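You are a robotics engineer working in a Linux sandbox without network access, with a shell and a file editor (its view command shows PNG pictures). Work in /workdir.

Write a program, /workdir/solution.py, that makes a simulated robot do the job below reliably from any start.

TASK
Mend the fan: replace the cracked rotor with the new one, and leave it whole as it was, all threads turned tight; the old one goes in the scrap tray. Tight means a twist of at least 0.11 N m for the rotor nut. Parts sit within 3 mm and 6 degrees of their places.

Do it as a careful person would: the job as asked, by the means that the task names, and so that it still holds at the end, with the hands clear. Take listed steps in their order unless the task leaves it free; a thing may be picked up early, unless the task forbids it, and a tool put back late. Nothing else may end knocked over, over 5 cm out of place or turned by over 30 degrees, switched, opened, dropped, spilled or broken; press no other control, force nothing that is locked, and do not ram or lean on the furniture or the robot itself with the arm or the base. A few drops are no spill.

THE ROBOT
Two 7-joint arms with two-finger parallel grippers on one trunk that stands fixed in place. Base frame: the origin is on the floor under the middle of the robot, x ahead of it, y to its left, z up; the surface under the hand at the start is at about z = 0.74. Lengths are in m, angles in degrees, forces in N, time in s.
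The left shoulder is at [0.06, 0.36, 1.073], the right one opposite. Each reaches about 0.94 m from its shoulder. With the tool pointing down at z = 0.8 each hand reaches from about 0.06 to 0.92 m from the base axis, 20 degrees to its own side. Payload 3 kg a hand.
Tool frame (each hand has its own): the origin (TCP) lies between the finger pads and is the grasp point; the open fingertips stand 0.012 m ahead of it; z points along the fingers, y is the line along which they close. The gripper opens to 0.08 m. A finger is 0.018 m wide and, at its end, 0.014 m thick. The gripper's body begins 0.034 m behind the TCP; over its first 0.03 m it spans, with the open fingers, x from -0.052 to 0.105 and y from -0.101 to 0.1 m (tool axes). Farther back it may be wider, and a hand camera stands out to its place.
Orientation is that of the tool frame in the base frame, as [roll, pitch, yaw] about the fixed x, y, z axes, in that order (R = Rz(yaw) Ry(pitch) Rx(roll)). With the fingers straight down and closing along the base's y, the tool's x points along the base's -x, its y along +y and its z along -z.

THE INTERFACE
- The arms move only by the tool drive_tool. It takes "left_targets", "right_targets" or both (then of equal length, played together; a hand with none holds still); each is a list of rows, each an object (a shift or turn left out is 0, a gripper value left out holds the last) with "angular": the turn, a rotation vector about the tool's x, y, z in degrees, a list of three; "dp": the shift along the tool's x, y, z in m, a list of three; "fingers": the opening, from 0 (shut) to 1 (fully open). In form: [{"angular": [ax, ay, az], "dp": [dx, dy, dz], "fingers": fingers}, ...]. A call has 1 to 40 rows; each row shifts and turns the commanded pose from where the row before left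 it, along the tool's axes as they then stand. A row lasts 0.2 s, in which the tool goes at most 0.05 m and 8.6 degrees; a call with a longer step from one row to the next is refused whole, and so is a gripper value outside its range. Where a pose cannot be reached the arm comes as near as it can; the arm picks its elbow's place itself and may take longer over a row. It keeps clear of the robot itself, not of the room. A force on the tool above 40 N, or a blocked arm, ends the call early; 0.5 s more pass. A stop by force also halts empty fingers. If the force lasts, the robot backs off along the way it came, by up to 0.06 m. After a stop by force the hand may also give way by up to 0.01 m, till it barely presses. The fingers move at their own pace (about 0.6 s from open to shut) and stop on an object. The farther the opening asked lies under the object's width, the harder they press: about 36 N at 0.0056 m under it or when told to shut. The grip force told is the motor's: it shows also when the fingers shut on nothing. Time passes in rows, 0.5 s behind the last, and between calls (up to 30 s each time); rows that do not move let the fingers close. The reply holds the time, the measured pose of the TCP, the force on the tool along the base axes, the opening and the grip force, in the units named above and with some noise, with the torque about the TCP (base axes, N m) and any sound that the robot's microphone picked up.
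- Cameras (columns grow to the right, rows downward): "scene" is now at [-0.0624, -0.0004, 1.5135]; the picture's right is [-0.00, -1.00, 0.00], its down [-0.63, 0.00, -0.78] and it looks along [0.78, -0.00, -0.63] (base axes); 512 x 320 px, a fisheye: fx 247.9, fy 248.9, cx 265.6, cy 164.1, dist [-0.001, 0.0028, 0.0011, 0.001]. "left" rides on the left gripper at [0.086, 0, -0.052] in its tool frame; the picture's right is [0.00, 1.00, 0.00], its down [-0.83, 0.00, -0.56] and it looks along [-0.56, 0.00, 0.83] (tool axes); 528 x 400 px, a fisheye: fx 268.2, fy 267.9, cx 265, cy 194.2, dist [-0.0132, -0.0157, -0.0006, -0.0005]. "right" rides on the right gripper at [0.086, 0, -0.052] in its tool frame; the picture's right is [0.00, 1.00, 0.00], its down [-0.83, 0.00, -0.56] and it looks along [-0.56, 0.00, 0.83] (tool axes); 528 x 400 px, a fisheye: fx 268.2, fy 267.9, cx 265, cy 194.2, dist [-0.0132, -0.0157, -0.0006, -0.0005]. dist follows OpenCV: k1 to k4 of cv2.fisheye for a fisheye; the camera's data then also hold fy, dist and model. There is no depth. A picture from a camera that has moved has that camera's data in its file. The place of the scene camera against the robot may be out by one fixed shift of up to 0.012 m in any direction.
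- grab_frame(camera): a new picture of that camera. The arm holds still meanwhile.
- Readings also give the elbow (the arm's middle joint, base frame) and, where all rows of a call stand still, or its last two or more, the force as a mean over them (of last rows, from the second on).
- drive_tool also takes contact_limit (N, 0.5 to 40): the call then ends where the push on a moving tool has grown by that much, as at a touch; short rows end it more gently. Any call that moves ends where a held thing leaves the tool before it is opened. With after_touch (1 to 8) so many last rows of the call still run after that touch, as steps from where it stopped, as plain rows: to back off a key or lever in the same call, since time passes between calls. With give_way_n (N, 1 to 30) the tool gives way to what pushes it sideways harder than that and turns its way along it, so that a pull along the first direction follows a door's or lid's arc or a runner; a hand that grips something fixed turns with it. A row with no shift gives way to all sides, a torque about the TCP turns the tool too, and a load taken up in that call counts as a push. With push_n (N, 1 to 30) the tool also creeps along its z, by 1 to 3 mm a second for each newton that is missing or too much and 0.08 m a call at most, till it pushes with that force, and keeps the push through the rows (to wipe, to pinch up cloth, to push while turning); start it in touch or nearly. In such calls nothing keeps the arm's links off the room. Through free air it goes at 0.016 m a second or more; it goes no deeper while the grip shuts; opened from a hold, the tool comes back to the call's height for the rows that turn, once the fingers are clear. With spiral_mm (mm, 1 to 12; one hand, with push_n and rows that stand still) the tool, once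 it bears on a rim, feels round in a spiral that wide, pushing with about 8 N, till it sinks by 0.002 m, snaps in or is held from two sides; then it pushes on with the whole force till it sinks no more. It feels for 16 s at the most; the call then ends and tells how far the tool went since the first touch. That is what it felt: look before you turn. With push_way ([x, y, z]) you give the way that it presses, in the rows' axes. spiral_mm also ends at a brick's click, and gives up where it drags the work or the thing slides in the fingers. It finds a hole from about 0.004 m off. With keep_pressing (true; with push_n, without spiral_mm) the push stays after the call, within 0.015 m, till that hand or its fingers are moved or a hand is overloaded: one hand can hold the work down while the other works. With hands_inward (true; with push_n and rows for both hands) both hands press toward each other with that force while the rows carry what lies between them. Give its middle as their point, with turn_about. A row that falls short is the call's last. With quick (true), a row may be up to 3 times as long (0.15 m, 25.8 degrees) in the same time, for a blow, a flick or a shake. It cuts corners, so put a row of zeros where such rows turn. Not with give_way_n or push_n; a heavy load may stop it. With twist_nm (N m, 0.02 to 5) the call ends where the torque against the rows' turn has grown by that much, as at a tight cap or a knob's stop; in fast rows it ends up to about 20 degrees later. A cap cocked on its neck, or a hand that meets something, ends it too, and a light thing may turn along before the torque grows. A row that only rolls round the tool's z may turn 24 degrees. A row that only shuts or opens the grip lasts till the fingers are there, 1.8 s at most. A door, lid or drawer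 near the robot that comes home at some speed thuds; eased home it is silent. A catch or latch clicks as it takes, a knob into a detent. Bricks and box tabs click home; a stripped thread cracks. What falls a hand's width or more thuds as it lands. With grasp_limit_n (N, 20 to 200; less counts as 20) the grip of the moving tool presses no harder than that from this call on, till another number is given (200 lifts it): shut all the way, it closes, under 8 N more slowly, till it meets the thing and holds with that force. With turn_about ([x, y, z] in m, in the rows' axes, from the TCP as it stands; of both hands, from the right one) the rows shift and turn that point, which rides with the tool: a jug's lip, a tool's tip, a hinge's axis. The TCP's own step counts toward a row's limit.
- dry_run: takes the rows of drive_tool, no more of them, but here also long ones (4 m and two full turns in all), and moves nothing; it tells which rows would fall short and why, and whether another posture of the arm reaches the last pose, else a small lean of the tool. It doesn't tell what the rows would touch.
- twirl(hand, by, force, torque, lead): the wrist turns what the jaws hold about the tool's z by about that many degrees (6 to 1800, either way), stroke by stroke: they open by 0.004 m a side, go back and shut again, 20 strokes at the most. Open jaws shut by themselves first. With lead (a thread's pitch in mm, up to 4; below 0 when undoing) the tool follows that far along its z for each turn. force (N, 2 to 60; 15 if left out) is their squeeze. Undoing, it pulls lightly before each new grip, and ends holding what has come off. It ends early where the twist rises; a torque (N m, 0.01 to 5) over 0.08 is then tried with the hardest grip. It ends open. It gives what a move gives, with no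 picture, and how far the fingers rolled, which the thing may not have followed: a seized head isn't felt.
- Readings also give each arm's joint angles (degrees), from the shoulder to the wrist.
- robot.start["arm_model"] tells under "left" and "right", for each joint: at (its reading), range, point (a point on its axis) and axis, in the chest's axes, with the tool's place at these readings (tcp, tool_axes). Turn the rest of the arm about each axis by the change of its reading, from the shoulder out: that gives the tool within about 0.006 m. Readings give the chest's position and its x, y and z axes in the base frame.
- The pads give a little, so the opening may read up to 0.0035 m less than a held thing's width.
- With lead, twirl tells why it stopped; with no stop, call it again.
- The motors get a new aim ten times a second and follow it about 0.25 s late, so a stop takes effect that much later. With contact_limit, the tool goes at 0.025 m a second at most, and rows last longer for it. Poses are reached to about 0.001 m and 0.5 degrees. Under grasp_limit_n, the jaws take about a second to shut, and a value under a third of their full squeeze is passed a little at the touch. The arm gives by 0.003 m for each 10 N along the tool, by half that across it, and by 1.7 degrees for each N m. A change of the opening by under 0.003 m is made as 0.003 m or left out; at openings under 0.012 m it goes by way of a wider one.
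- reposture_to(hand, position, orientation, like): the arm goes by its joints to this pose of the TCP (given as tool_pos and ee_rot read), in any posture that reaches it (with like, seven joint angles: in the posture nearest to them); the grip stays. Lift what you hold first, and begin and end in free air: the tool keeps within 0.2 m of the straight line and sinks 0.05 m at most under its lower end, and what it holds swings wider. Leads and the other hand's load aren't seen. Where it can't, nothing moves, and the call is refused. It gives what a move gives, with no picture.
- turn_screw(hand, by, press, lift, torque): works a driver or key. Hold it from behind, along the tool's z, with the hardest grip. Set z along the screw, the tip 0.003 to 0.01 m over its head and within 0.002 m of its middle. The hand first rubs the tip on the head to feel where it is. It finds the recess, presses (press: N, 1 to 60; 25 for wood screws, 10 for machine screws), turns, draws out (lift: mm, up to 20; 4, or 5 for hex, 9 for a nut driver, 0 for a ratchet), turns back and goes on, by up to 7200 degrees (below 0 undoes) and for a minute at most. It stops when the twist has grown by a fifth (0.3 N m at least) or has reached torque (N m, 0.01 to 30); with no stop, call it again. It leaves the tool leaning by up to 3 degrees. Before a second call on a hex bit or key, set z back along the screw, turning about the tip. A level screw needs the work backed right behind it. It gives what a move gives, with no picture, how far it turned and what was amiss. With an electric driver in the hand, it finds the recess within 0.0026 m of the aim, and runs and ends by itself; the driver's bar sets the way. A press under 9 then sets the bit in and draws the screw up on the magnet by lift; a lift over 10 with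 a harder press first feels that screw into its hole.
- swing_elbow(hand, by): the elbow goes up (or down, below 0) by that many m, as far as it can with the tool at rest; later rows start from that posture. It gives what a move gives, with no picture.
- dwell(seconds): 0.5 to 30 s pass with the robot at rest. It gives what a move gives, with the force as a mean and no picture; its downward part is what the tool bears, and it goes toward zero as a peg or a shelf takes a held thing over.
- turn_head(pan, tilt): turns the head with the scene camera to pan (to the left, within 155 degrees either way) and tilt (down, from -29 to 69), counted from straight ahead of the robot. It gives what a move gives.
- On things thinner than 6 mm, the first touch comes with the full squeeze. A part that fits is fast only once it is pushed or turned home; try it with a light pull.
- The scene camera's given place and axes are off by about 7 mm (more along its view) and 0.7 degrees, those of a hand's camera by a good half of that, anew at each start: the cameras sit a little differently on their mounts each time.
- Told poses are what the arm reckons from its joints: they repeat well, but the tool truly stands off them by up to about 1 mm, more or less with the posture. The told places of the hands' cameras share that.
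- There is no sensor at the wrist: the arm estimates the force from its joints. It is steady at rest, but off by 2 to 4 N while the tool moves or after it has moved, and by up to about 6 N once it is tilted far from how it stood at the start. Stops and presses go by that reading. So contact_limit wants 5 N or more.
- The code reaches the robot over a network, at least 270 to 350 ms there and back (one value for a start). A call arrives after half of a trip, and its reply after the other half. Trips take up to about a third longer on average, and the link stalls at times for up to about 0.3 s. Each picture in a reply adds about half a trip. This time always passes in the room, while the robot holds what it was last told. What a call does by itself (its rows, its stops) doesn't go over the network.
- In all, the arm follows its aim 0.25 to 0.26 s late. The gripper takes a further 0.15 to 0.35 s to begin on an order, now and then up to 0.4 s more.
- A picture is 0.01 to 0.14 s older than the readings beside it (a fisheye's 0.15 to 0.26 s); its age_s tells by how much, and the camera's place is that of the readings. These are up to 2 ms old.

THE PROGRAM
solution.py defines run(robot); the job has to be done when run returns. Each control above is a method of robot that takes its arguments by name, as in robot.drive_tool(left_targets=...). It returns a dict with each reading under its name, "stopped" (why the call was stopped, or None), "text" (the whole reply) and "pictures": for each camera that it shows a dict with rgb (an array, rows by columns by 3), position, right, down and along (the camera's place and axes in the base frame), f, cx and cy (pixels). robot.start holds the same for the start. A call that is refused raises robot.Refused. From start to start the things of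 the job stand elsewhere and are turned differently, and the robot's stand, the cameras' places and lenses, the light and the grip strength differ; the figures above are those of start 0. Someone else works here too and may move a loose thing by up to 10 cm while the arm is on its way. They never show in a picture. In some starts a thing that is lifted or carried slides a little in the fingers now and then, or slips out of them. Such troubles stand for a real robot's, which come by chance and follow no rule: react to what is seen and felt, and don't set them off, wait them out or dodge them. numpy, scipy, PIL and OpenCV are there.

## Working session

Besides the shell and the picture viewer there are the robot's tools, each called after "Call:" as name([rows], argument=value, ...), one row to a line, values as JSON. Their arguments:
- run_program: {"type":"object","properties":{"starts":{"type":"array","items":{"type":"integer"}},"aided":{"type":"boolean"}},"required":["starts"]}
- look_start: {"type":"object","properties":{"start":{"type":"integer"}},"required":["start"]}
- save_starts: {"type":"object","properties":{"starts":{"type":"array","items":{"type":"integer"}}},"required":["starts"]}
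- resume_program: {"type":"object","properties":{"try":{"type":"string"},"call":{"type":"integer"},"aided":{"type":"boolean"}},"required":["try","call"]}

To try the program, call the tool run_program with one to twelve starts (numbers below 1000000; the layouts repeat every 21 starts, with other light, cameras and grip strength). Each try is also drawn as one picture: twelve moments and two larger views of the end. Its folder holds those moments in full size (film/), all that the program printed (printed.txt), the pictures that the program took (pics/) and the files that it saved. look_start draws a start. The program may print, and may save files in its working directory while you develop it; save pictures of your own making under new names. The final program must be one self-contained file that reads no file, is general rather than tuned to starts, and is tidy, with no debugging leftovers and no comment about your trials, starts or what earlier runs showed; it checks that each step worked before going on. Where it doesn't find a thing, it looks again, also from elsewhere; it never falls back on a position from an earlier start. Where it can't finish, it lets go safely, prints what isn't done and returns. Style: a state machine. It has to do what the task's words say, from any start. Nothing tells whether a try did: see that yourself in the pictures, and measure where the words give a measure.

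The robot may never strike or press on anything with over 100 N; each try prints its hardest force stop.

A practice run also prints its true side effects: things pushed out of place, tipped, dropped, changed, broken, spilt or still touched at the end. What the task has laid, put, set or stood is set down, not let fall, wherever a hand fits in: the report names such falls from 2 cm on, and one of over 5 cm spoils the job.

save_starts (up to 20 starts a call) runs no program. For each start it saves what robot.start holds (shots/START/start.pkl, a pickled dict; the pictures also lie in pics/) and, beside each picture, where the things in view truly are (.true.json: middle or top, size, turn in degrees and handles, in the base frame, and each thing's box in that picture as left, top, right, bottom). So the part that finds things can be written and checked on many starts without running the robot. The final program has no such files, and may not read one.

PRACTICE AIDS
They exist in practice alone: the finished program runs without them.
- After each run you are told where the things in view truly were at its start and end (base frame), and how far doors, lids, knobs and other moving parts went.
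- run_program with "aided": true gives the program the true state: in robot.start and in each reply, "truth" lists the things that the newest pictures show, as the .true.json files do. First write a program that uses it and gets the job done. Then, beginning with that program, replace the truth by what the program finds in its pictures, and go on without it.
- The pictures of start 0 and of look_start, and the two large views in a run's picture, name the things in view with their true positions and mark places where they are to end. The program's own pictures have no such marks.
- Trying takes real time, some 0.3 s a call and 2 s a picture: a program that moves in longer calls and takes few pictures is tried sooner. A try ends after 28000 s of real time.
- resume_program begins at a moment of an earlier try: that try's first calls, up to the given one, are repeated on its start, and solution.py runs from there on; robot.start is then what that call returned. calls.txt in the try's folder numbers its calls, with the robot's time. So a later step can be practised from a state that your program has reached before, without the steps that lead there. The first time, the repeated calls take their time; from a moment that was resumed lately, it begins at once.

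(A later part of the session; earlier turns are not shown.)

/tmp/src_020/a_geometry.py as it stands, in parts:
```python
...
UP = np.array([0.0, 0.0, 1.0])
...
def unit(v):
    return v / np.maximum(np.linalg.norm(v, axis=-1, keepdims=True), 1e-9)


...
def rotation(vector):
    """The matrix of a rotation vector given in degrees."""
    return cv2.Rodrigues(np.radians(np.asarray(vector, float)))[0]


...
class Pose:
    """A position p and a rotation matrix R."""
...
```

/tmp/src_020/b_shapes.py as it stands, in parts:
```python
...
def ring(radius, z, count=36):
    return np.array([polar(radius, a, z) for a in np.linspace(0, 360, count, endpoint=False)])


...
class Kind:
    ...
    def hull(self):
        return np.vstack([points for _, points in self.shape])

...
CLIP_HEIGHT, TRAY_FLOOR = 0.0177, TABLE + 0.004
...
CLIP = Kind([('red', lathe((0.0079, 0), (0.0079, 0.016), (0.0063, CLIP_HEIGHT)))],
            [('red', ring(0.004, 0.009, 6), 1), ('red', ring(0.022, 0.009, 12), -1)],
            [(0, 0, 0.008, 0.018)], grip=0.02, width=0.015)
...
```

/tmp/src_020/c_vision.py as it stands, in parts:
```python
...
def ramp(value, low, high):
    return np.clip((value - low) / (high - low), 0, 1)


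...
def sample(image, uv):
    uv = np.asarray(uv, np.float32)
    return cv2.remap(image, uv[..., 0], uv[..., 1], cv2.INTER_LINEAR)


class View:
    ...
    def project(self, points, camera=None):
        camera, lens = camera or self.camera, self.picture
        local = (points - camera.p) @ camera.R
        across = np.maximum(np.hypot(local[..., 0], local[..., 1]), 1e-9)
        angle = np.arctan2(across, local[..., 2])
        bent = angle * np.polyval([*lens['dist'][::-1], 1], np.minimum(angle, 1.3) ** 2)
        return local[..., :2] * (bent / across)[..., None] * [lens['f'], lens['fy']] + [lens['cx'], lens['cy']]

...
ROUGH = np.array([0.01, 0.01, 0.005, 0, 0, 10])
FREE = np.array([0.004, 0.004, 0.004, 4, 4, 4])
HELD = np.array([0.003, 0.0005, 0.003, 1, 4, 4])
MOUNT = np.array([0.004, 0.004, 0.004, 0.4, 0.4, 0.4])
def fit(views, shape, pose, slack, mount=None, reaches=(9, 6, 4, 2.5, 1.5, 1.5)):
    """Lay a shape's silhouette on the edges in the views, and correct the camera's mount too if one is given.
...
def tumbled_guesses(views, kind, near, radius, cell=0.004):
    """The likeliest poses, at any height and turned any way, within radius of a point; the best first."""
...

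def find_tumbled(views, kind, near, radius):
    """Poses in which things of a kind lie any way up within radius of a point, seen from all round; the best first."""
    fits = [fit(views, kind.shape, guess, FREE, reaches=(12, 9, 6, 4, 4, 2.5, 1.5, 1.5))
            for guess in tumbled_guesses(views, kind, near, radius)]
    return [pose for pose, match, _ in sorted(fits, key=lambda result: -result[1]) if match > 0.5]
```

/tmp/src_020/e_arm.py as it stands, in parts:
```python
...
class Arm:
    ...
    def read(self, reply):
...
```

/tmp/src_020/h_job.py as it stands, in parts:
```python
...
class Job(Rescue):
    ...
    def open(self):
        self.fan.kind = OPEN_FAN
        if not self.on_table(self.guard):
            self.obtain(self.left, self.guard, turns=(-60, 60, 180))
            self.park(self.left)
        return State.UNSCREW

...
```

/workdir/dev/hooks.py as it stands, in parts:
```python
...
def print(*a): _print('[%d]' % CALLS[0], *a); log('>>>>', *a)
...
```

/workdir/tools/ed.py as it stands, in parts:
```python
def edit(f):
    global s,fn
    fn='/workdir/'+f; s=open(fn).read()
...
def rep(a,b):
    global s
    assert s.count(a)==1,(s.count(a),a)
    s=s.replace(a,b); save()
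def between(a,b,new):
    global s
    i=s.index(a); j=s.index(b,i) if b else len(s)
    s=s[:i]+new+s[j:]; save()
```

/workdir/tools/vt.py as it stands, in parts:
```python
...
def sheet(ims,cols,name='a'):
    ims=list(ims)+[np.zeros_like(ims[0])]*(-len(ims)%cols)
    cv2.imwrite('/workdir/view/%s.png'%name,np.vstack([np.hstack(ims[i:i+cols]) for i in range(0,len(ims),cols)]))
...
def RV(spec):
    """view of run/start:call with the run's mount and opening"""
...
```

```bash
cd /workdir && cat src/h_job.py; cat dev/hooks.py; cat tools/build.sh
```

```text
# ---------------------------------------------------------------- the job

class State(Enum):
    """The steps of the job, in their order."""
    SURVEY = 'find the fan, the new rotor and the scrap tray'
    FETCH = 'bring the new rotor within reach'
    UNCLIP = 'pull the clips off'
    OPEN = 'lift the guard off'
    UNSCREW = 'take the nut off'
    REMOVE = 'take the cracked rotor off'
    MOUNT = 'put the new rotor on'
    SCREW = 'turn the nut on tight'
    CLOSE = 'put the guard back'
    CLIP = 'press the clips home'
    SCRAP = 'lay the cracked rotor in the scrap tray'
    DONE = 'done'


class Job(Rescue):
    """A state machine: each state has a method of its name, which gives the next state or raises Setback."""

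    TRIES = 8

    def survey(self):
        left_view, right_view = self.left.look(), self.right.look()
        self.note_bare_table(left_view)
        self.note_bare_table(right_view)
        self.spot(left_view, self.fan, 0.5, TABLE)
        self.calibrate(self.left, self.fan)
        self.fan_home.pose = self.fan.pose
        for thing in (self.tray, self.new):
            if not self.spot(right_view, thing, 0.5, TABLE):
                self.locate(self.right, thing)
        for thing in (self.fan, self.tray, self.new):
            self.bare |= np.linalg.norm(self.cells - thing.pose.p * [1, 1, 0], axis=-1) < thing.kind.radius + 0.01
        for part in (self.guard, self.nut, self.old, *self.clips):
            part.pose = self.place_of(part)
        self.clips.sort(key=lambda clip: -apart(clip.pose.p, SHOULDER['left']))
        return State.FETCH

    def fetch(self):
        self.locate(self.handiest(self.new) or self.left, self.new)
        if not self.handiest(self.new):
            self.make_way(self.new)
        self.ferry(self.new, self.left)
        self.put_fan_back()
        return State.UNCLIP

    def make_way(self, part):
        """Slide the fan aside, so that a part behind it can be reached."""
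        here, place = self.fan.pose, None
        for spot in self.free_spots(self.fan, here.p)[:250]:
            self.fan.pose = here + (spot - here.p) * 0.8
            if self.grip_on(self.left, part, part.pose.p, LEANS) and apart(spot, SHOULDER['left']) < 0.76:
                place = Pose(spot, here.R)
                break
        self.fan.pose = here
        if place is None:
            raise Setback(f'the {part.name} is out of reach')
        self.slide_fan(place)

    def unclip(self):
        for clip in self.clips:
            if not self.on_table(clip):
                self.pull_off(clip)
                self.park(self.left)
        return State.OPEN

    def reach_round(self, clip):
        """Put the left fingers round a clip; gives the right hand's way to just over the guard."""
        left, columns = self.left, SHUT_FAN.columns(self.fan.pose)
        for grip, holds in plan_pulls(self.fan.pose.p, clip.pose.p, columns):
            left.travel(grip + UP * 0.045, width=CLIP.width + 0.011, still=1)
            left.aim = left.pose
            if left.feel(grip, step=0.004) and left.pose.p[2] > grip.p[2] + 0.003:
                raise Setback('the fingers did not get round a clip')
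            for hold in holds:
                way = plan_approach(grip, hold + UP * 0.01, columns)
                if self.right.can_go(*way, hold):
                    return way
        centre = self.fan.pose.p
        self.slide_fan(Pose(self.free_spots(self.fan, centre + 0.035 * unit(WITHIN_BOTH - centre))[0], self.fan.pose.R))
        raise Setback('the fan had to be moved for both hands to reach it')

    def pull_off(self, clip):
        """Pull a clip off its stud while the right hand holds the fan down."""
        left, right = self.left, self.right
        self.locate(left, self.fan)
        clip.pose = self.place_of(clip)
        far, near, hover = self.reach_round(clip)
        self.grasp(left, clip)
        grip, hold = left.aim, left.pose.inverse() @ clip.pose
        try:
            right.move(far, near, width=0)
            right.move(hover, step=0.015, still=1)
            right.bear_down(hover + UP * -0.01, 28, stride=0.008)
            for rise in (0.012, 0.004, 0.004):
                left.move(left.aim + UP * rise, step=0.001)
                if left.grips(CLIP) and left.pose.p[2] > left.aim.p[2] - 0.002:
                    clip.pose = left.pose @ hold
                    left.take(clip)
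                    return
            raise Setback('a clip did not come off')
        finally:
            if not left.load:
                left.move(grip if left.grips(CLIP) else left.aim, step=0.003)
                left.jaws(CLIP.width + 0.011)
            if apart(right.aim.p, hover.p) < 0.03:
                right.move(hover, step=0.005)
                right.move(near, far, REST['right'])

    def open(self):
        self.fan.kind = OPEN_FAN
        if not self.on_table(self.guard):
            self.obtain(self.left, self.guard, turns=(-60, 60, 180))
            self.park(self.left)
        return State.UNSCREW

    def centre_on_nut(self):
        """Bring the open fingers round the nut on the shaft; gives how far it stands above its seat."""
        arm, nut = self.left, self.nut
        if apart(arm.aim.p, self.fan.pose.p) > 0.01:
            self.locate(arm, self.fan)
            arm.travel(Pose(self.place_of(nut).p + UP * 0.05, attitude(outward('left', self.fan.pose.p))), width=0.046)
        view = arm.look()
        self.follow_fan(view)
        place = self.place_of(nut)
        fits = [fit([view], NUT.shape, place + UP * rise, np.array([0.0003, 0.0003, 0.004, 0, 0, 0])) for rise in (0, 0.004, 0.008)]
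        nut.pose, match, _ = max(fits, key=lambda result: result[1])
        if match < 0.3:
            raise Setback('the nut is not on the shaft')
        arm.settle(Pose(nut.pose.p + UP * NUT.grip, attitude(bearing(-arm.pose.R[:, 0]))))
        return nut.pose.p[2] - place.p[2]

    def unscrew(self):
        arm = self.left
        for by, force in [(-20, 50)] + [(-1100, 20)] * 6:
            if self.on_table(self.nut):
                return State.REMOVE
            self.centre_on_nut()
            arm.twirl(by, force)
            if 'come off' in arm.stopped and arm.grips(NUT):
                self.nut.pose = Pose(arm.pose.p - UP * NUT.grip)
                arm.take(self.nut)
                arm.move(arm.aim + UP * 0.02, step=0.004)
                self.park(arm)
        raise Setback('the nut did not come off')

    def remove(self):
        left, right, old = self.left, self.right, self.old
        self.locate(left, old)
        if not self.on_table(old):
            self.new.seat = Pose(self.new.seat.p, spin(old.pose.yaw - self.fan.pose.yaw))
            if self.grip_on(right, old, old.pose.p + polar(0.005, 45), self.tray_leans()):
                self.calibrate(right, self.new)
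                self.lay_in_tray()
            else:
                self.obtain(left, old)
                self.park(left, right, left)
        return State.MOUNT

    def mount(self):
        arm = self.left
        self.locate(arm, self.fan)
        self.obtain(arm, self.new)
        self.thread_on(self.new, SHAFT_TOP, [self.place_of(self.new).yaw + turn for turn in (0, 120, 240)])
        arm.release()
        self.follow_fan(self.locate(arm, self.new))
        return State.MOUNT if self.on_table(self.new) else State.SCREW

    def screw(self):
        arm = self.left
        if self.on_table(self.nut):
            self.obtain(arm, self.nut)
            self.thread_on(self.nut, SHAFT_TOP, ALL_ROUND, short=0.0065)
            arm.twirl(720, 15)
        for _ in range(8):
            self.centre_on_nut()
            arm.twirl(1000, 15, torque=0.16)
            if 'twist' in arm.stopped and self.centre_on_nut() < 0.0015 and self.tighten():
                arm.move(arm.aim + UP * 0.03, step=0.015)
                return State.CLOSE
        raise Setback('the nut did not come tight')

    def tighten(self):
        """Turn the seated nut a little further with a hard grip; True if it holds against that."""
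        arm = self.left
        arm.jaws(0)
        firm = 0
        for _ in range(12):
            arm.move(arm.aim @ Pose(R=spin(1.2)), still=2)
            firm += arm.torque > 0.3
            if firm == 2:
                break
        arm.jaws(0.046)
        return firm == 2

    def close(self):
        arm = self.left
        if self.on_table(self.guard):
            self.locate(arm, self.fan)
            self.obtain(arm, self.guard, turns=(-60, 60))
            self.thread_on(self.guard, STUD_TOP, [self.fan.pose.yaw])
            arm.release()
        self.locate(arm, self.guard)
        if self.on_table(self.guard):
            raise Setback('the guard is not on the fan')
        self.fan.kind = SHUT_FAN
        return State.CLIP

    def clip(self):
        arm = self.left
        for clip in self.clips:
            if clip.done:
                continue
            self.locate(arm, self.fan)
            place = self.place_of(clip).p
            yaws = [bearing(place - self.fan.pose.p) + turn for turn in (0, -9, 9, -18, 18, 180, 171, 189, 162, 198)]
            leans = self.leans_at(arm, clip, place, yaws)
            arm.snapped = False
            if self.on_table(clip):
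                self.obtain(arm, clip, leans)
                turn = clip.pose.yaw - bearing(-arm.pose.R[:, 0])
                self.thread_on(clip, STUD_TOP, [yaw + turn for yaw in yaws], short=0.001)
                arm.release(margin=0.011)
            clip.done = arm.snapped or self.press_home(place, self.grip_on(arm, clip, place, leans, yaws).R)
            if not clip.done:
                self.pull_off(clip)
                raise Setback('a clip did not snap home')
        self.locate(arm, self.fan)
        self.put_fan_back()
        return State.SCRAP

    def press_home(self, place, R):
        """Press on a clip with the shut fingertips; True if it snapped."""
        arm = self.left
        edge = (np.clip(-0.05 * R[2, 0], -0.007, 0.007), 0, 0.012)
        touch = Pose(place + UP * CLIP_HEIGHT - R @ edge, R)
        arm.travel(touch + UP * 0.01, width=0, still=5)
        arm.bear_down(touch, 34, stride=0.004)
        arm.move(touch + UP * 0.012, step=0.004)
        return arm.snapped

    def tray_leans(self):
        return self.leans_at(self.right, self.old, self.tray.pose.p + (0.005, 0, 0))

    def lay_in_tray(self):
        arm = self.right
        self.locate(arm, self.tray)
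        self.obtain(arm, self.old, self.tray_leans())
        tool = self.carrying(arm, self.tray.pose.p, TRAY_FLOOR)
        if tool is None:
            raise Setback('the scrap tray is out of reach')
        self.set_down(arm, tool)
        self.old.done = True

    def scrap(self):
        arm, old, tray = self.right, self.old, self.tray
        if not old.done:
            self.ferry(old, arm, self.tray_leans())
            self.calibrate(arm, old)
            self.lay_in_tray()
        old.done = self.spot(self.locate(arm, tray), old, 0.02) and apart(old.pose.p, tray.pose.p) < 0.02
        if not old.done:
            raise Setback('the cracked rotor does not lie in the tray')
        return State.DONE

    def withdraw(self):
        """Set down whatever is held, and take both hands away."""
        for step in (self.free_hands, self.put_fan_back, lambda: self.use(self.left), lambda: self.use(self.right)):
            try:
                step()
            except self.setbacks as setback:
                print(f'While withdrawing: {setback}.')

    def run(self, state=State.SURVEY):
        tries = dict.fromkeys(State, 0)
        while state is not State.DONE and tries[state] < self.TRIES:
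            tries[state] += 1
            try:
                self.free_hands()
                self.recover()
                state = getattr(self, state.name.lower())()
            except self.setbacks as setback:
                print(f'While trying to {state.value}: {setback}.')
        self.withdraw()
        steps = list(State)
        undone = [step.value for step in steps[steps.index(state):-1]]
        print('Not done: ' + '; '.join(undone) + '.' if undone else 'The fan is mended and the cracked rotor is in the tray.')


def run(robot):
    Job(robot).run()



# ======== dev hooks
import pickle, base64, traceback, zlib
np.set_printoptions(suppress=True, precision=4, linewidth=250)
LOG = []
CALLS = [0]
def log(*a): LOG.append(' '.join(str(x) for x in a))
class Spy:
    def __init__(s, r): s.r = r; s.start = r.start; s.Refused = r.Refused; s.clock = 0
    def __getattr__(s, n):
        def f(**kw):
            rep = getattr(s.r, n)(**kw); CALLS[0] += 1
            side = kw.get('hand') or kw.get('camera') or ('left' if 'left_targets' in kw else 'right')
            if side == 'scene': side = 'left'
            st = [fr.name for fr in traceback.extract_stack()[:-1] if fr.name not in ('play', 'run', 'w', '<listcomp>', '<module>')][-3:]
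            extra = [l for l in rep['text'].split('\n') if l and not l.startswith(('left_', 'right_', 'chest', 'head', 'clock', 'left joints', 'right joints', 'stops so far'))]
            if side + '_tool_pos' not in rep: log(CALLS[0], n, side, '' if n == 'grab_frame' else rep['text'][:300])
            else: log(CALLS[0], rep['clock'], side[0].upper(), '.'.join(st), *[str(rep[side + k]).replace(' ', '') for k in ('_tool_pos', '_ee_rot', '_force')], 'Mz', rep[side + '_moment'][2], 'o', rep[side + '_opening'], 'g', rep[side + '_grasp_force'],
                ' | '.join('TOUCH' if 'as much as was asked' in e else e[:200] for e in extra if n != 'grab_frame' or 'heard' in e))
            if n == 'grab_frame' and rep.get('truth'):
                log('      T', '; '.join('%s %s %s %s' % (t['name'][-9:], str(t['centre']).replace(' ', ''), t['yaw'], t['tilt']) for t in rep['truth'] if 'centre' in t and 'leaf' not in t['name']))
            return rep
        return f
def sh(p): return '%s yaw %.1f tilt %.1f' % (p.p, p.yaw, p.tilt)
def hook(cls, name, after=None, before=None):
    g = getattr(cls, name)
    def w(s, *a, **k):
        b = before(s, *a, **k) if before else None
        r = g(s, *a, **k)
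        if after: after(s, r, b, *a, **k)
        return r
    setattr(cls, name, w)
_fit = fit
LAST = [0]
def fit(*a, **k):
    r = _fit(*a, **k); LAST[0] = max(LAST[0], r[1]); return r
def q():
    v = LAST[0]; LAST[0] = 0; return 'q %.2f' % v
hook(Bench, 'spot', lambda s, r, b, v, t, *a, **k: log('      spot', t.name, r, sh(t.pose) if t.pose else '', q()))
hook(Bench, 'follow_fan', lambda s, r, b, *a, **k: log('      fan', r, sh(s.fan.pose), q()))
hook(Bench, 'check_hold', lambda s, r, b, arm, *a: log('      hold', arm.load.name, (arm.hold.p * 1000).round(1), 'd', ((arm.hold.p - b.p) * 1000).round(1), Rotation.from_matrix(arm.hold.R @ b.R.T).as_rotvec(degrees=True).round(1), sh(arm.load.pose), q()), lambda s, arm, *a: arm.hold)
hook(Arm, 'calibrate', lambda s, r, b, t: log('      mount', s.side, (s.mount.p * 1000).round(2).tolist(), Rotation.from_matrix(s.mount.R).as_rotvec(degrees=True).round(2).tolist(), sh(t.pose), q()))
hook(Rescue, 'search', lambda s, r, b, t: log('      search', t.name, sh(t.pose), t.pose.R[:, 2], q()))
hook(Job, 'centre_on_nut', lambda s, r, b, *a, **k: log('      nut', r, sh(s.nut.pose), q()))
KINDS = {k: v for k, v in globals().items() if isinstance(v, Kind)}
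def enc(o, s):
    if isinstance(o, Pose): return ('P', o.p, o.R, [k for k in REST if REST[k] is o])
    if isinstance(o, Kind): return ('K', [k for k in KINDS if KINDS[k] is o][0])
    if isinstance(o, Thing): return ('T', s.things.index(o))
    return ('V', o)
def dec(e, s):
    return (REST[e[3][0]] if e[3] else Pose(e[1], e[2])) if e[0] == 'P' else KINDS[e[1]] if e[0] == 'K' else s.things[e[1]] if e[0] == 'T' else e[1]
def snap(s, name):
    d = [{k: enc(v, s) for k, v in vars(o).items() if k not in ('robot', 'text', 'seat') or (k == 'seat' and o is s.new)} for o in s.things + [s.left, s.right]]
    open('snap_%03d_%s.txt' % (CALLS[0], name), 'w').write(base64.b64encode(zlib.compress(pickle.dumps((CALLS[0], name, d, s.bare)))).decode())
    log('==== STATE', name); open('log.txt', 'w').write('\n'.join(LOG) + '\n')
    if name == STOP: raise KeyboardInterrupt
for st in list(State)[:-1]:
    hook(Job, st.name.lower(), before=lambda s, n=st.name: snap(s, n))
_print = print
def print(*a): _print('[%d]' % CALLS[0], *a); log('>>>>', *a)
def run(robot):
    spy = Spy(robot)
    try:
        job = Job(spy); state = State.SURVEY
        if SNAP:
            CALLS[0], name, d, job.bare = pickle.loads(zlib.decompress(base64.b64decode(SNAP))); state = State[name]
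            for o, e in zip(job.things + [job.left, job.right], d):
                for k, v in e.items(): setattr(o, k, dec(v, job))
            job.clips.sort(key=lambda clip: -apart(job.place_of(clip).p, SHOULDER['left'])); job.fan_home.pose = job.fan.pose
        job.run(state)
    except KeyboardInterrupt: pass
    except Exception: print(traceback.format_exc()[-900:])
    open('log.txt', 'w').write('\n'.join(LOG) + '\n')
#!/bin/bash
# build.sh [dev [STOP [snapfile]]]
cd /workdir; cat src/[a-z]_*.py > solution.py
if [ "$1" = dev ]; then
  echo "STOP = '$2'" >> solution.py; echo "SNAP = '$( [ -n "$3" ] && cat $3 )'" >> solution.py; cat dev/hooks.py >> solution.py
  [ -n "$EXTRA" ] && cat $EXTRA >> solution.py
fi
python3 -c "import solution" && wc -l solution.py
```

```bash
cd /workdir && cat tools/ed.py; cat tools/vt.py; cat tools/t7.py; cat tools/nut.py; cat tools/lg.sh; ls; ls tries 2>/dev/null | tail -5; nproc
```

```text
def edit(f):
    global s,fn
    fn='/workdir/'+f; s=open(fn).read()
def save(): open(fn,'w').write(s)
def rep(a,b):
    global s
    assert s.count(a)==1,(s.count(a),a)
    s=s.replace(a,b); save()
def between(a,b,new):
    global s
    i=s.index(a); j=s.index(b,i) if b else len(s)
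    s=s[:i]+new+s[j:]; save()
import json,glob,sys,time
exec(''.join(open('/workdir/src/%s.py'%n).read() for n in ('a_geometry','b_shapes','c_vision')))
np.set_printoptions(suppress=True,precision=4,linewidth=200)
CAM=Pose([0.086,0,-0.052],np.column_stack([[0,1,0],[-math.cos(math.radians(34.2)),0,-math.sin(math.radians(34.2))],[-math.sin(math.radians(34.2)),0,math.cos(math.radians(34.2))]]))
def V(f,mount=Pose(),opening=0.08):
    d=json.load(open(f[:-4]+'.json')); d['rgb']=cv2.imread(f)[:,:,::-1].copy()
    told=Pose(d['position'],Rotation.from_matrix(np.column_stack([d[k] for k in ('right','down','along')])).as_matrix())
    v=View(d,told@CAM.inverse(),opening,mount); v.f=f; return v
def draw(v,shape,pose,S=2,crop=None):
    im=cv2.resize(v.picture['rgb'][:,:,::-1]*(0.6+0.4*v.clear[...,None]),None,fx=S,fy=S,interpolation=cv2.INTER_CUBIC).clip(0,255).astype(np.uint8)
    P,uv,n,sure=v.edges(shape,pose,1.5); q=v.project(pose(P)); m=np.abs(((q-uv)*n).sum(1))
    for a,s,e in zip(q,sure[:,0],m):
        cv2.circle(im,tuple(int(x) for x in ((a+0.5)*S-0.5)*16),14,(0,255,0) if s>0.3 and e<0.9 else (255,0,255) if s>0.3 else (255,0,0),-1,cv2.LINE_AA,4)
    if crop and len(q):
        c=((q.min(0)+q.max(0))/2*S); h=int((q.max(0)-q.min(0)).max()*S*0.6)+8
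        im=cv2.resize(cv2.getRectSubPix(im,(2*h,2*h),tuple(c)),(crop,crop))
    elif crop: im=cv2.resize(im,(crop,crop))
    cv2.putText(im,'/'.join(v.f.split('/')[-3::2]),(2,12),0,0.4,(0,255,255))
    return im
def sheet(ims,cols,name='a'):
    ims=list(ims)+[np.zeros_like(ims[0])]*(-len(ims)%cols)
    cv2.imwrite('/workdir/view/%s.png'%name,np.vstack([np.hstack(ims[i:i+cols]) for i in range(0,len(ims),cols)]))
def sh(p): return '%s yaw %.2f tilt %.2f'%(p.p,p.yaw,p.tilt)
def shm(m): return '%s %s'%((m.p*1000).round(2),Rotation.from_matrix(m.R).as_rotvec(degrees=True).round(2))
sys.path.insert(0,'/workdir/tools'); from pic import path as picpath
import re,ast
def RV(spec):
    """view of run/start:call with the run's mount and opening"""
    f=picpath(spec); side=f[:-4].split('_')[-1]; call=int(spec.split(':')[1]); mount=None; op=0.08
    for l in open('/'.join(f.split('/')[:-2])+'/log.txt'):
        m=re.match(r' +mount %s (\[.*?\]) (\[.*?\])'%side,l)
        if m: mount=Pose(np.array(ast.literal_eval(m[1]))/1000,rotation(ast.literal_eval(m[2])))
        m=re.match(r'(\d+) \S+ %s .* o (\S+) g'%side[0].upper(),l)
        if m and int(m[1])<=call: op=float(m[2])
    v=V(f,mount,op); v.f='a/'+spec.split('/')[0]+'/b/'+spec.split('/')[1]; return v
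exec(open('/workdir/tools/vt.py').read())
def test(specs,kind,near,radius=0.2,n=5,crop=300):
    views=[RV(s) for s in specs]; t=time.time()
    gs=list(tumbled_guesses(views,kind,near,radius)); t1=time.time()
    fs=sorted([(fit(views,kind.shape,g,FREE,reaches=(12,9,6,4,4,2.5,1.5,1.5))[:2],i) for i,g in enumerate(gs)],key=lambda r:-r[0][1])
    print(len(gs),'guesses %.1f s, fits %.1f s'%(t1-t,time.time()-t1))
    for (p,q),i in fs[:n]: print('  ',i,'%.2f'%q,p.p,p.R[:,2].round(2),'tilt %.0f'%p.tilt)
    return [draw(v,kind.shape,fs[0][0][0],4,crop) for v in views] if fs else []
if __name__=='__main__':
    S=['019/5:%d'%c for c in (148,150,152,154)]
    sheet(test(S,OLD_ROTOR,(0.68,0.116))+test(S,NUT,(0.7,0.25))+test(S,CLIP,(0.7,0.3))+test(['019/5:%d'%c for c in (18,20,22,24)],GUARD,(0.7,0.3)),4)
import sys,re,glob
for d in sorted(glob.glob(f'/workdir/runs/{sys.argv[1]}_start*'),key=lambda x:int(x.split('start')[1])):
    p=0; out=[]
    for l in open(d+'/log.txt'):
        if 'STATE' in l: 
            if 'STATE SCREW' in l: p=1
            elif p: p=2
        if not p: continue
        if l.startswith('      T'):
            g=lambda n:(re.search(n+r' \[[^\]]*\] (\S+)',l) or [0,'nan'])[1]
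            out.append('<n%+.0f f%.0f>'%((float(g('rotor nut'))-float(g('desk fan'))+180)%360-180,float(g('desk fan'))+90) if g('desk fan')!='nan' else '<N%s>'%g('rotor nut'))
            if p==2: break
        m=re.search(r'rolled: (\S+)',l)
        if m: out.append('R'+m[1][:-2])
        if 'tighten' in l: out.append('%d'%(100*float(re.search(r'Mz (\S+)',l)[1]))+('j' if 'jaws' in l else ''))
        if 'heard' in l: out.append(l[l.index('heard'):][:20])
    print(d.split('start')[1],' '.join(out))
#!/bin/bash
# lg.sh run/start from to [width]
f=/workdir/runs/${1/\//_start}/log.txt
awk -v a=$2 -v b=$3 '/^[0-9]+ /{n=$1} n>=a && n<=b' $f | grep -v -e '^      T' -e grab_frame | cut -c1-${4:-200}
dev
pics
runs
shots
solution.py
src
start0
tools
view
2
```

```bash
cd /workdir && cat tools/fake.py; cat tools/pic.py; cat tools/sl.sh
```

```text
# flow/planning smoke test with perfect senses: fake.py start...
import sys,json,pickle,time,traceback; sys.path.insert(0,'/workdir')
import solution as S
from solution import *
class R:
    class Refused(Exception): pass
    def __init__(s,n):
        s.start=pickle.load(open(f'/workdir/shots/{n}/start.pkl','rb')); s.n=0; s.rows=0
        s.P={k:Pose(s.start[k+'_tool_pos'],Rotation.from_euler('xyz',s.start[k+'_ee_rot'],degrees=True).as_matrix()) for k in SIGN}; s.o={k:0.08 for k in SIGN}
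    def rep(s):
        d={'text':'snap'}
        for k,P in s.P.items():
            d.update({k+'_tool_pos':P.p,k+'_ee_rot':Rotation.from_matrix(P.R).as_euler('xyz',degrees=True),k+'_force':[0,0,0],k+'_moment':[0,0,.5],k+'_opening':s.o[k],k+'_grasp_force':0,k+'_joint angles':[0]*6+[float(Posture(k,P.p,P.R).roll)]})
        return d
    def drive_tool(s,**kw):
        s.n+=1
        for k in SIGN:
            bad=0
            for r in kw.get(k+'_targets',[]):
                s.rows+=1
                assert np.linalg.norm(r.get('dp',0))<=0.05 and np.linalg.norm(r.get('angular',0))<=8.6,r
                s.P[k]=s.P[k]@Pose(r.get('dp',[0,0,0]),rotation(r.get('angular',[0,0,0])))
                if 'fingers' in r: assert 0<=r['fingers']<=1; s.o[k]=r['fingers']*0.08
                p=Posture(k,s.P[k].p,s.P[k].R)
                if not p.reachable(): bad=(s.P[k].p.round(3),*[round(float(x),3) for x in (p.span,p.bend,p.twist,p.roll)])
            if bad: print('   unreachable',k,bad,[f.name for f in traceback.extract_stack()[-7:-2]])
        return s.rep()
    def dry_run(s,**k): return {'text':''}
    def dwell(s,**k): return s.rep()
    def twirl(s,by,**k):
        s.o['left']=0.029 if by<0 else 0.037
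        return {**s.rep(),'stopped':'come off' if by<0 else 'twist'}
def spot(s,view,t,r,z=None):
    if t.pose is None: t.pose=upright(TRUE[t.name],TABLE)
    return True
def grasp(s,arm,part): arm.robot.o[arm.side]=arm.opening=part.kind.width
def sink(s,z,beyond=0,step=0): s.move(s.aim.at(z)); return 0
_sd=Bench.set_down
def sd(s,arm,tool,tilt=0):
    p=arm.load; _sd(s,arm,tool,tilt); print('  ',arm.side[0],p.name,(p.pose.p-s.fan_home.pose.p)[:2].round(2),tilt or '',end=';')
Bench.spot=spot; Bench.grasp=grasp; Arm.sink=sink; Bench.set_down=sd
Arm.look=lambda s:None; Bench.note_bare_table=lambda s,v:None; Bench.check_hold=lambda s,a,v:a.mind_load()
Arm.bear_down=lambda s,t,f,stride:s.move(t)
S.fit=lambda v,sh,p,sl,m=None,reaches=0:(p,1,m)
def make(n):
    global TRUE
    T={t['name']:t['centre'] for c in ('scene','right','left') for t in json.load(open(f'/workdir/shots/{n}/pics/000_{c}.true.json'))['things'] if 'centre' in t}
    f=np.array(T['little desk fan'])+(0.011,0,0) if 'little desk fan' in T else np.array(T['scrap tray'])-(0.095,-0.4,0); TRUE={'fan':f,'scrap tray':f+(0.095,-0.4,0),'new rotor':T['new rotor']}
    r=R(n); j=Job(r); d=j.cells-TRUE['fan']
    j.bare=(d[...,0]>-0.21)&(d[...,0]<0.3)&(d[...,1]<0.57)&(d[...,1]>-0.65)
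    return r,j
if __name__=='__main__':
  for n in sys.argv[1:]:
    r,j=make(n); t=time.time(); print(n,TRUE['fan'][:2].round(2),TRUE['new rotor']); j.run(); print('   calls',r.n,'rows',r.rows,'cpu %.0f'%(time.time()-t))
# pic.py cols scale run:call ...  -> view/a.png
import sys,cv2,numpy as np,glob,re
def path(spec):
    run,call=spec.split(':'); d=glob.glob(f'/workdir/runs/{run.replace("/","_start")}')[0]
    n=sum(1 for l in open(d+'/calls.txt') if 'grab_frame' in l and int(l.split()[0])<=int(call))
    fs=sorted(f for f in glob.glob(d+'/pics/*.png') if '/000_' not in f)
    tot=sum(1 for l in open(d+'/calls.txt') if 'grab_frame' in l)
    return fs[n-1-(tot-len(fs))]
if __name__=='__main__':
    cols,S=int(sys.argv[1]),float(sys.argv[2]); ims=[]
    for s in sys.argv[3:]:
        f=path(s); print(s,f); im=cv2.resize(cv2.imread(f),(int(528*S),int(400*S))); cv2.putText(im,s,(2,14),0,0.5,(0,255,255)); ims.append(im)
    ims+=[np.zeros_like(ims[0])]*(-len(ims)%cols)
    cv2.imwrite('/workdir/view/a.png',np.vstack([np.hstack(ims[i:i+cols]) for i in range(0,len(ims),cols)]))
#!/bin/bash
# sl.sh run/start from to name : compact log with the truth of one kind of part
f=/workdir/runs/${1/\//_start}/log.txt
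python3 - "$f" "$2" "$3" "$4" <<'P'
import sys,re
f,a,b,name=sys.argv[1:]; n=0; last=None
for l in open(f):
    m=re.match(r'(\d+) ',l)
    if m: n=int(m[1])
    if not int(a)<=n<=int(b): continue
    if l.startswith('      T'):
        t=[x.strip()[10:] for x in l[7:].split(';') if name in x]
        new=[x for x in t if x not in (last or [])]
        if new: print('      T',n,*new)
        last=(last or [])+t
    elif 'grab_frame' in l or 'look_at' in l or 'close_views' in l or 'STATE' in l or 'halted' in l: pass
    else: print(re.sub(r' Mz \S+| g \S+|; the commanded.*','',l.rstrip())[:210])
P
```

```bash
cd /workdir && cat > tools/t8.py <<'E'
exec(open('/workdir/tools/vt.py').read())
def last4(run,call):
    d=glob.glob(f'/workdir/runs/{run.replace("/","_start")}')[0]
    cs=[int(l.split()[0]) for l in open(d+'/calls.txt') if 'grab_frame' in l and int(l.split()[0])<=call][-4:]
    return ['%s:%d'%(run,c) for c in cs]
CASES=[('020/32',298,(0.664,0.268),'lying'),('020/32',342,(0.711,0.395),'lying'),('020/32',379,(0.699,0.408),'upside-down'),('020/32',410,(0.658,0.438),'lying'),('020/32',477,(0.715,0.39),'lying -0.56,0.83'),('020/32',515,(0.699,0.413),'upright'),('020/36',351,(0.713,0.503),'upright'),('020/36',379,(0.724,0.446),'lying -0.68,0.73')]
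def crop(v,p,half=24,size=170):
    uv=v.project(np.array(p)); im=cv2.getRectSubPix(v.picture['rgb'][:,:,::-1].copy(),(2*half,2*half),tuple(map(float,uv)))
    return cv2.resize(im,(size,size),interpolation=cv2.INTER_CUBIC)
if __name__=='__main__':
    ims=[]
    for run,call,near,what in CASES:
        for s in last4(run,call):
            im=crop(RV(s),(*near,0.748)); cv2.putText(im,s[4:]+' '+what[:7],(2,12),0,0.4,(0,255,255)); ims.append(im)
    sheet(ims,8)
E
python3 tools/t8.py
```

```text
(no output)
```

View /workdir/view/a.png

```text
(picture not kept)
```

```bash
cd /workdir && python3 - <<'E'
exec(open('tools/ed.py').read())
edit('src/c_vision.py')
between('def find_tumbled(',None,'''def bore_down(views, kind, pose):
    """A small part's pose, turned end over end if the dark bore shows at its top or is missing from its underside."""
    height, evidence = kind.hull[:, 2].max(), 0.0
    for view, (z, facing) in itertools.product(views, ((0, -1), (height, 1))):
        square_on = facing * unit(view.camera.p - pose(UP * z)) @ pose.R[:, 2]
        bore, wall = (np.median(sample(view.colours, [view.project(pose(ring(radius, z)))])[..., 0])
                      for radius in (0.0015, 0.0055))
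        evidence += facing * ramp(square_on, 0.2, 0.6) * (1 - 2 * ramp((wall + 2) / (bore + 2), 1.15, 1.5))
    return pose if evidence >= 0 else pose @ Pose(UP * height, rotation([180, 0, 0]))


def find_tumbled(views, kind, near, radius):
    """Poses in which things of a kind lie any way up within radius of a point, seen from all round; the best first."""
    found = []
    for guess in tumbled_guesses(views, kind, near, radius):
        pose, match, _ = fit(views, kind.shape, guess, FREE, reaches=(12, 9, 6, 4, 4, 2.5, 1.5, 1.5))
        if kind.small and match > 0.2:
            pose, match, _ = fit(views, kind.shape, bore_down(views, kind, pose), FREE)
            pose = bore_down(views, kind, pose)
        if match > 0.5:
            found.append((match, pose))
    return [pose for _, pose in sorted(found, key=lambda entry: -entry[0])]


''')
E
cat > tools/t9.py <<'E'
exec(open('/workdir/tools/t8.py').read().split("if __name__")[0])
for run,call,near,what in CASES:
    views=[RV(s) for s in last4(run,call)]; t=time.time()
    ps=find_tumbled(views,CLIP,near,0.025)
    print(run,call,what,len(ps),'%.1fs'%(time.time()-t))
    for p in ps[:3]:
        q=fit(views,CLIP.shape,p,FREE*0.001,reaches=(1.5,))[1]
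        out=[]
        for v in views:
            for z,f in ((0,-1),(CLIP_HEIGHT,1)):
                sq=f*unit(v.camera.p-p(UP*z))@p.R[:,2]
                b,w=(np.median(sample(v.colours,[v.project(p(ring(r,z)))])[...,0]) for r in (0.0015,0.0055))
                if sq>0.2: out.append('%s %.1f:%.2f'%('bot' if f<0 else 'top',sq,(w+2)/(b+2)))
        print('    ',p(UP*0.009),p.R[:,2].round(2),'q %.2f'%q,*out)
E
python3 tools/t9.py
```

```text
020/32 298 lying 1 0.9s
     [0.6641 0.2693 0.7486] [-0.25  0.06  0.97] q 0.51 top 0.9:0.94 top 0.8:1.00 top 0.6:0.98 top 0.7:0.98
020/32 342 lying 2 1.6s
     [0.7114 0.396  0.7474] [-0.65  0.76  0.01] q 0.96 bot 0.5:2.53 top 0.5:0.96 top 0.4:1.00 bot 0.4:2.84
     [0.7116 0.3963 0.7471] [-0.77  0.59  0.23] q 0.58 top 0.8:0.98 top 0.4:1.11 bot 0.4:1.01
020/32 379 upside-down 2 1.2s
     [0.6988 0.4091 0.7485] [ 0.   -0.01 -1.  ] q 0.99 bot 0.6:9.32 bot 0.6:2.48 bot 0.6:3.15 bot 0.6:8.23
     [0.6988 0.4091 0.7485] [ 0.    0.01 -1.  ] q 0.98 bot 0.6:9.35 bot 0.6:2.46 bot 0.6:3.10 bot 0.6:8.26
020/32 410 lying 2 1.6s
     [0.6579 0.4394 0.7471] [ 0.74 -0.66  0.13] q 0.80 top 0.5:1.18 bot 0.5:1.24 bot 0.3:1.04 top 0.5:1.06
     [0.6578 0.4392 0.7473] [ 0.84 -0.52 -0.19] q 0.56 bot 0.8:1.67 bot 0.4:1.57 top 0.4:1.05
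020/32 477 lying -0.56,0.83 3 1.8s
     [0.7142 0.3917 0.7475] [-0.6   0.8   0.03] q 0.93 bot 0.4:3.25 top 0.5:0.94 top 0.5:1.07 bot 0.3:2.36
     [0.7143 0.3918 0.7476] [-0.65  0.76 -0.05] q 0.78 bot 0.5:2.86 top 0.5:0.93 top 0.4:1.02 bot 0.4:2.57
     [0.7139 0.3913 0.747 ] [-0.22  0.91  0.36] q 0.52 bot 0.3:1.04 top 0.5:0.99 top 0.8:0.83
020/32 515 upright 2 1.5s
     [0.6994 0.4139 0.7485] [-0.01  0.01  1.  ] q 0.98 top 0.6:0.98 top 0.6:0.99 top 0.6:0.99 top 0.6:0.99
     [0.6993 0.4139 0.7485] [-0.01  0.01  1.  ] q 0.97 top 0.6:0.99 top 0.6:0.98 top 0.6:0.99 top 0.6:0.99
020/36 351 upright 2 1.3s
     [0.7119 0.5024 0.7489] [-0.01 -0.    1.  ] q 0.95 top 0.6:0.98 top 0.6:1.01 top 0.6:1.02 top 0.6:0.97
     [0.7119 0.5024 0.7489] [-0.01  0.02  1.  ] q 0.93 top 0.6:0.99 top 0.6:1.01 top 0.6:1.03 top 0.6:0.98
020/36 379 lying -0.68,0.73 3 1.8s
     [0.7232 0.4452 0.7475] [-0.73  0.68 -0.  ] q 0.91 bot 0.4:1.47 top 0.5:0.94 top 0.4:1.04 bot 0.4:2.60
     [0.7234 0.4452 0.7474] [-0.79  0.59  0.14] q 0.76 bot 0.2:0.94 top 0.7:0.94 top 0.4:1.04 bot 0.4:1.20
     [0.7228 0.4449 0.7481] [-0.54  0.8  -0.26] q 0.57 bot 0.7:1.43 top 0.2:0.97 top 0.3:0.98 bot 0.4:1.27
```

```bash
cd /workdir && python3 - <<'E'
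exec(open('tools/ed.py').read())
edit('src/c_vision.py')
between('def find_tumbled(',None,'''def find_tumbled(views, kind, near, radius):
    """Poses in which things of a kind lie any way up within radius of a point, seen from all round; the best first."""
    found, slack = [], np.repeat([0.004, 0.3 / kind.radius], 3)
    for guess in tumbled_guesses(views, kind, near, radius):
        pose, match, _ = fit(views, kind.shape, guess, slack, reaches=(12, 9, 6, 4, 4, 2.5, 1.5, 1.5))
        if kind.small and match > 0.2:
            pose, match, _ = fit(views, kind.shape, bore_down(views, kind, pose), slack)
            pose = bore_down(views, kind, pose)
        if match > 0.5:
            found.append((match, pose))
    return [pose for _, pose in sorted(found, key=lambda entry: -entry[0])]


''')
rep("FREE = np.array([0.004, 0.004, 0.004, 4, 4, 4])\n","")
E
grep -n FREE src/*.py; sed -i 's/FREE\*0.001/np.ones(6)*1e-6/' tools/t9.py; python3 tools/t9.py | cut -c1-150
```

```text
020/32 298 lying 4 0.9s
     [0.6639 0.2693 0.7477] [-0.92  0.38  0.03] q 1.00 top 0.8:1.03 top 0.3:1.05 bot 0.4:2.05
     [0.6641 0.2692 0.7486] [-0.17  0.17  0.97] q 0.57 top 0.8:0.99 top 0.8:0.99 top 0.7:1.01 top 0.8:0.80
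     [0.6647 0.2689 0.7501] [-0.6   0.3   0.75] q 0.48 top 0.6:0.98 top 1.0:0.99 top 0.7:0.88 top 0.3:0.89
020/32 342 lying 6 1.7s
     [0.7114 0.396  0.7474] [-0.64  0.77  0.01] q 0.98 bot 0.5:2.51 top 0.5:0.96 top 0.4:1.00 bot 0.4:2.78
     [0.7114 0.396  0.7474] [-0.64  0.77  0.01] q 0.97 bot 0.5:2.48 top 0.5:0.97 top 0.4:1.00 bot 0.4:2.73
     [0.7114 0.396  0.7474] [-0.63  0.78  0.02] q 0.97 bot 0.5:2.42 top 0.5:0.99 top 0.4:1.01 bot 0.4:2.44
020/32 379 upside-down 7 1.2s
     [0.6988 0.4091 0.7485] [-0. -0. -1.] q 0.99 bot 0.6:9.41 bot 0.6:2.47 bot 0.6:3.14 bot 0.6:8.33
     [0.6988 0.4091 0.7485] [ 0.   -0.01 -1.  ] q 0.98 bot 0.6:9.31 bot 0.6:2.47 bot 0.6:3.15 bot 0.6:8.30
     [0.6988 0.4091 0.7485] [-0.   -0.01 -1.  ] q 0.98 bot 0.6:9.18 bot 0.6:2.49 bot 0.6:3.16 bot 0.6:8.25
020/32 410 lying 4 1.5s
     [0.6579 0.4394 0.7472] [ 0.81 -0.59  0.05] q 0.92 top 0.4:1.15 bot 0.6:1.62 bot 0.3:1.25 top 0.5:1.11
     [0.6579 0.4394 0.7472] [ 0.8  -0.6   0.06] q 0.92 top 0.4:1.16 bot 0.6:1.62 bot 0.3:1.23 top 0.5:1.12
     [0.6579 0.4394 0.7472] [ 0.8  -0.59  0.05] q 0.90 top 0.4:1.17 bot 0.6:1.62 bot 0.3:1.25 top 0.5:1.11
020/32 477 lying -0.56,0.83 8 1.7s
     [0.7142 0.3916 0.7475] [-0.59  0.81  0.06] q 0.96 bot 0.4:2.45 top 0.5:0.96 top 0.5:1.08 bot 0.3:1.66
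     [0.7142 0.3916 0.7475] [-0.59  0.81  0.06] q 0.95 bot 0.4:2.39 top 0.5:0.96 top 0.5:1.08 bot 0.3:1.64
     [0.7142 0.3916 0.7474] [-0.58  0.81  0.07] q 0.96 bot 0.4:2.32 top 0.5:0.96 top 0.5:1.08 bot 0.3:1.58
020/32 515 upright 6 1.5s
     [0.6993 0.4139 0.7485] [-0.01  0.    1.  ] q 0.98 top 0.6:0.97 top 0.6:0.97 top 0.6:0.99 top 0.6:0.98
     [0.6994 0.4139 0.7485] [-0.01  0.    1.  ] q 0.98 top 0.6:0.98 top 0.6:0.98 top 0.6:0.99 top 0.6:0.98
     [0.6994 0.4139 0.7485] [-0.01  0.    1.  ] q 0.99 top 0.6:0.98 top 0.6:0.98 top 0.6:0.99 top 0.6:0.99
020/36 351 upright 7 1.3s
     [0.7119 0.5023 0.7489] [-0.   -0.01  1.  ] q 0.93 top 0.6:0.98 top 0.6:1.01 top 0.6:1.02 top 0.6:0.96
     [0.7119 0.5024 0.7489] [-0.   -0.01  1.  ] q 0.95 top 0.6:0.98 top 0.6:1.01 top 0.6:1.02 top 0.6:0.96
     [0.7119 0.5024 0.7489] [-0.01 -0.01  1.  ] q 0.95 top 0.6:0.98 top 0.6:1.01 top 0.6:1.02 top 0.6:0.97
020/36 379 lying -0.68,0.73 8 1.7s
     [0.7232 0.4452 0.7476] [-0.74  0.67  0.02] q 0.92 bot 0.4:1.32 top 0.5:0.95 top 0.4:1.05 bot 0.4:2.55
     [0.7232 0.4452 0.7476] [-0.73  0.68  0.01] q 0.91 bot 0.4:1.34 top 0.5:0.95 top 0.4:1.04 bot 0.4:2.59
     [0.7232 0.4452 0.7476] [-0.73  0.68  0.01] q 0.91 bot 0.4:1.33 top 0.5:0.95 top 0.4:1.04 bot 0.4:2.60
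```

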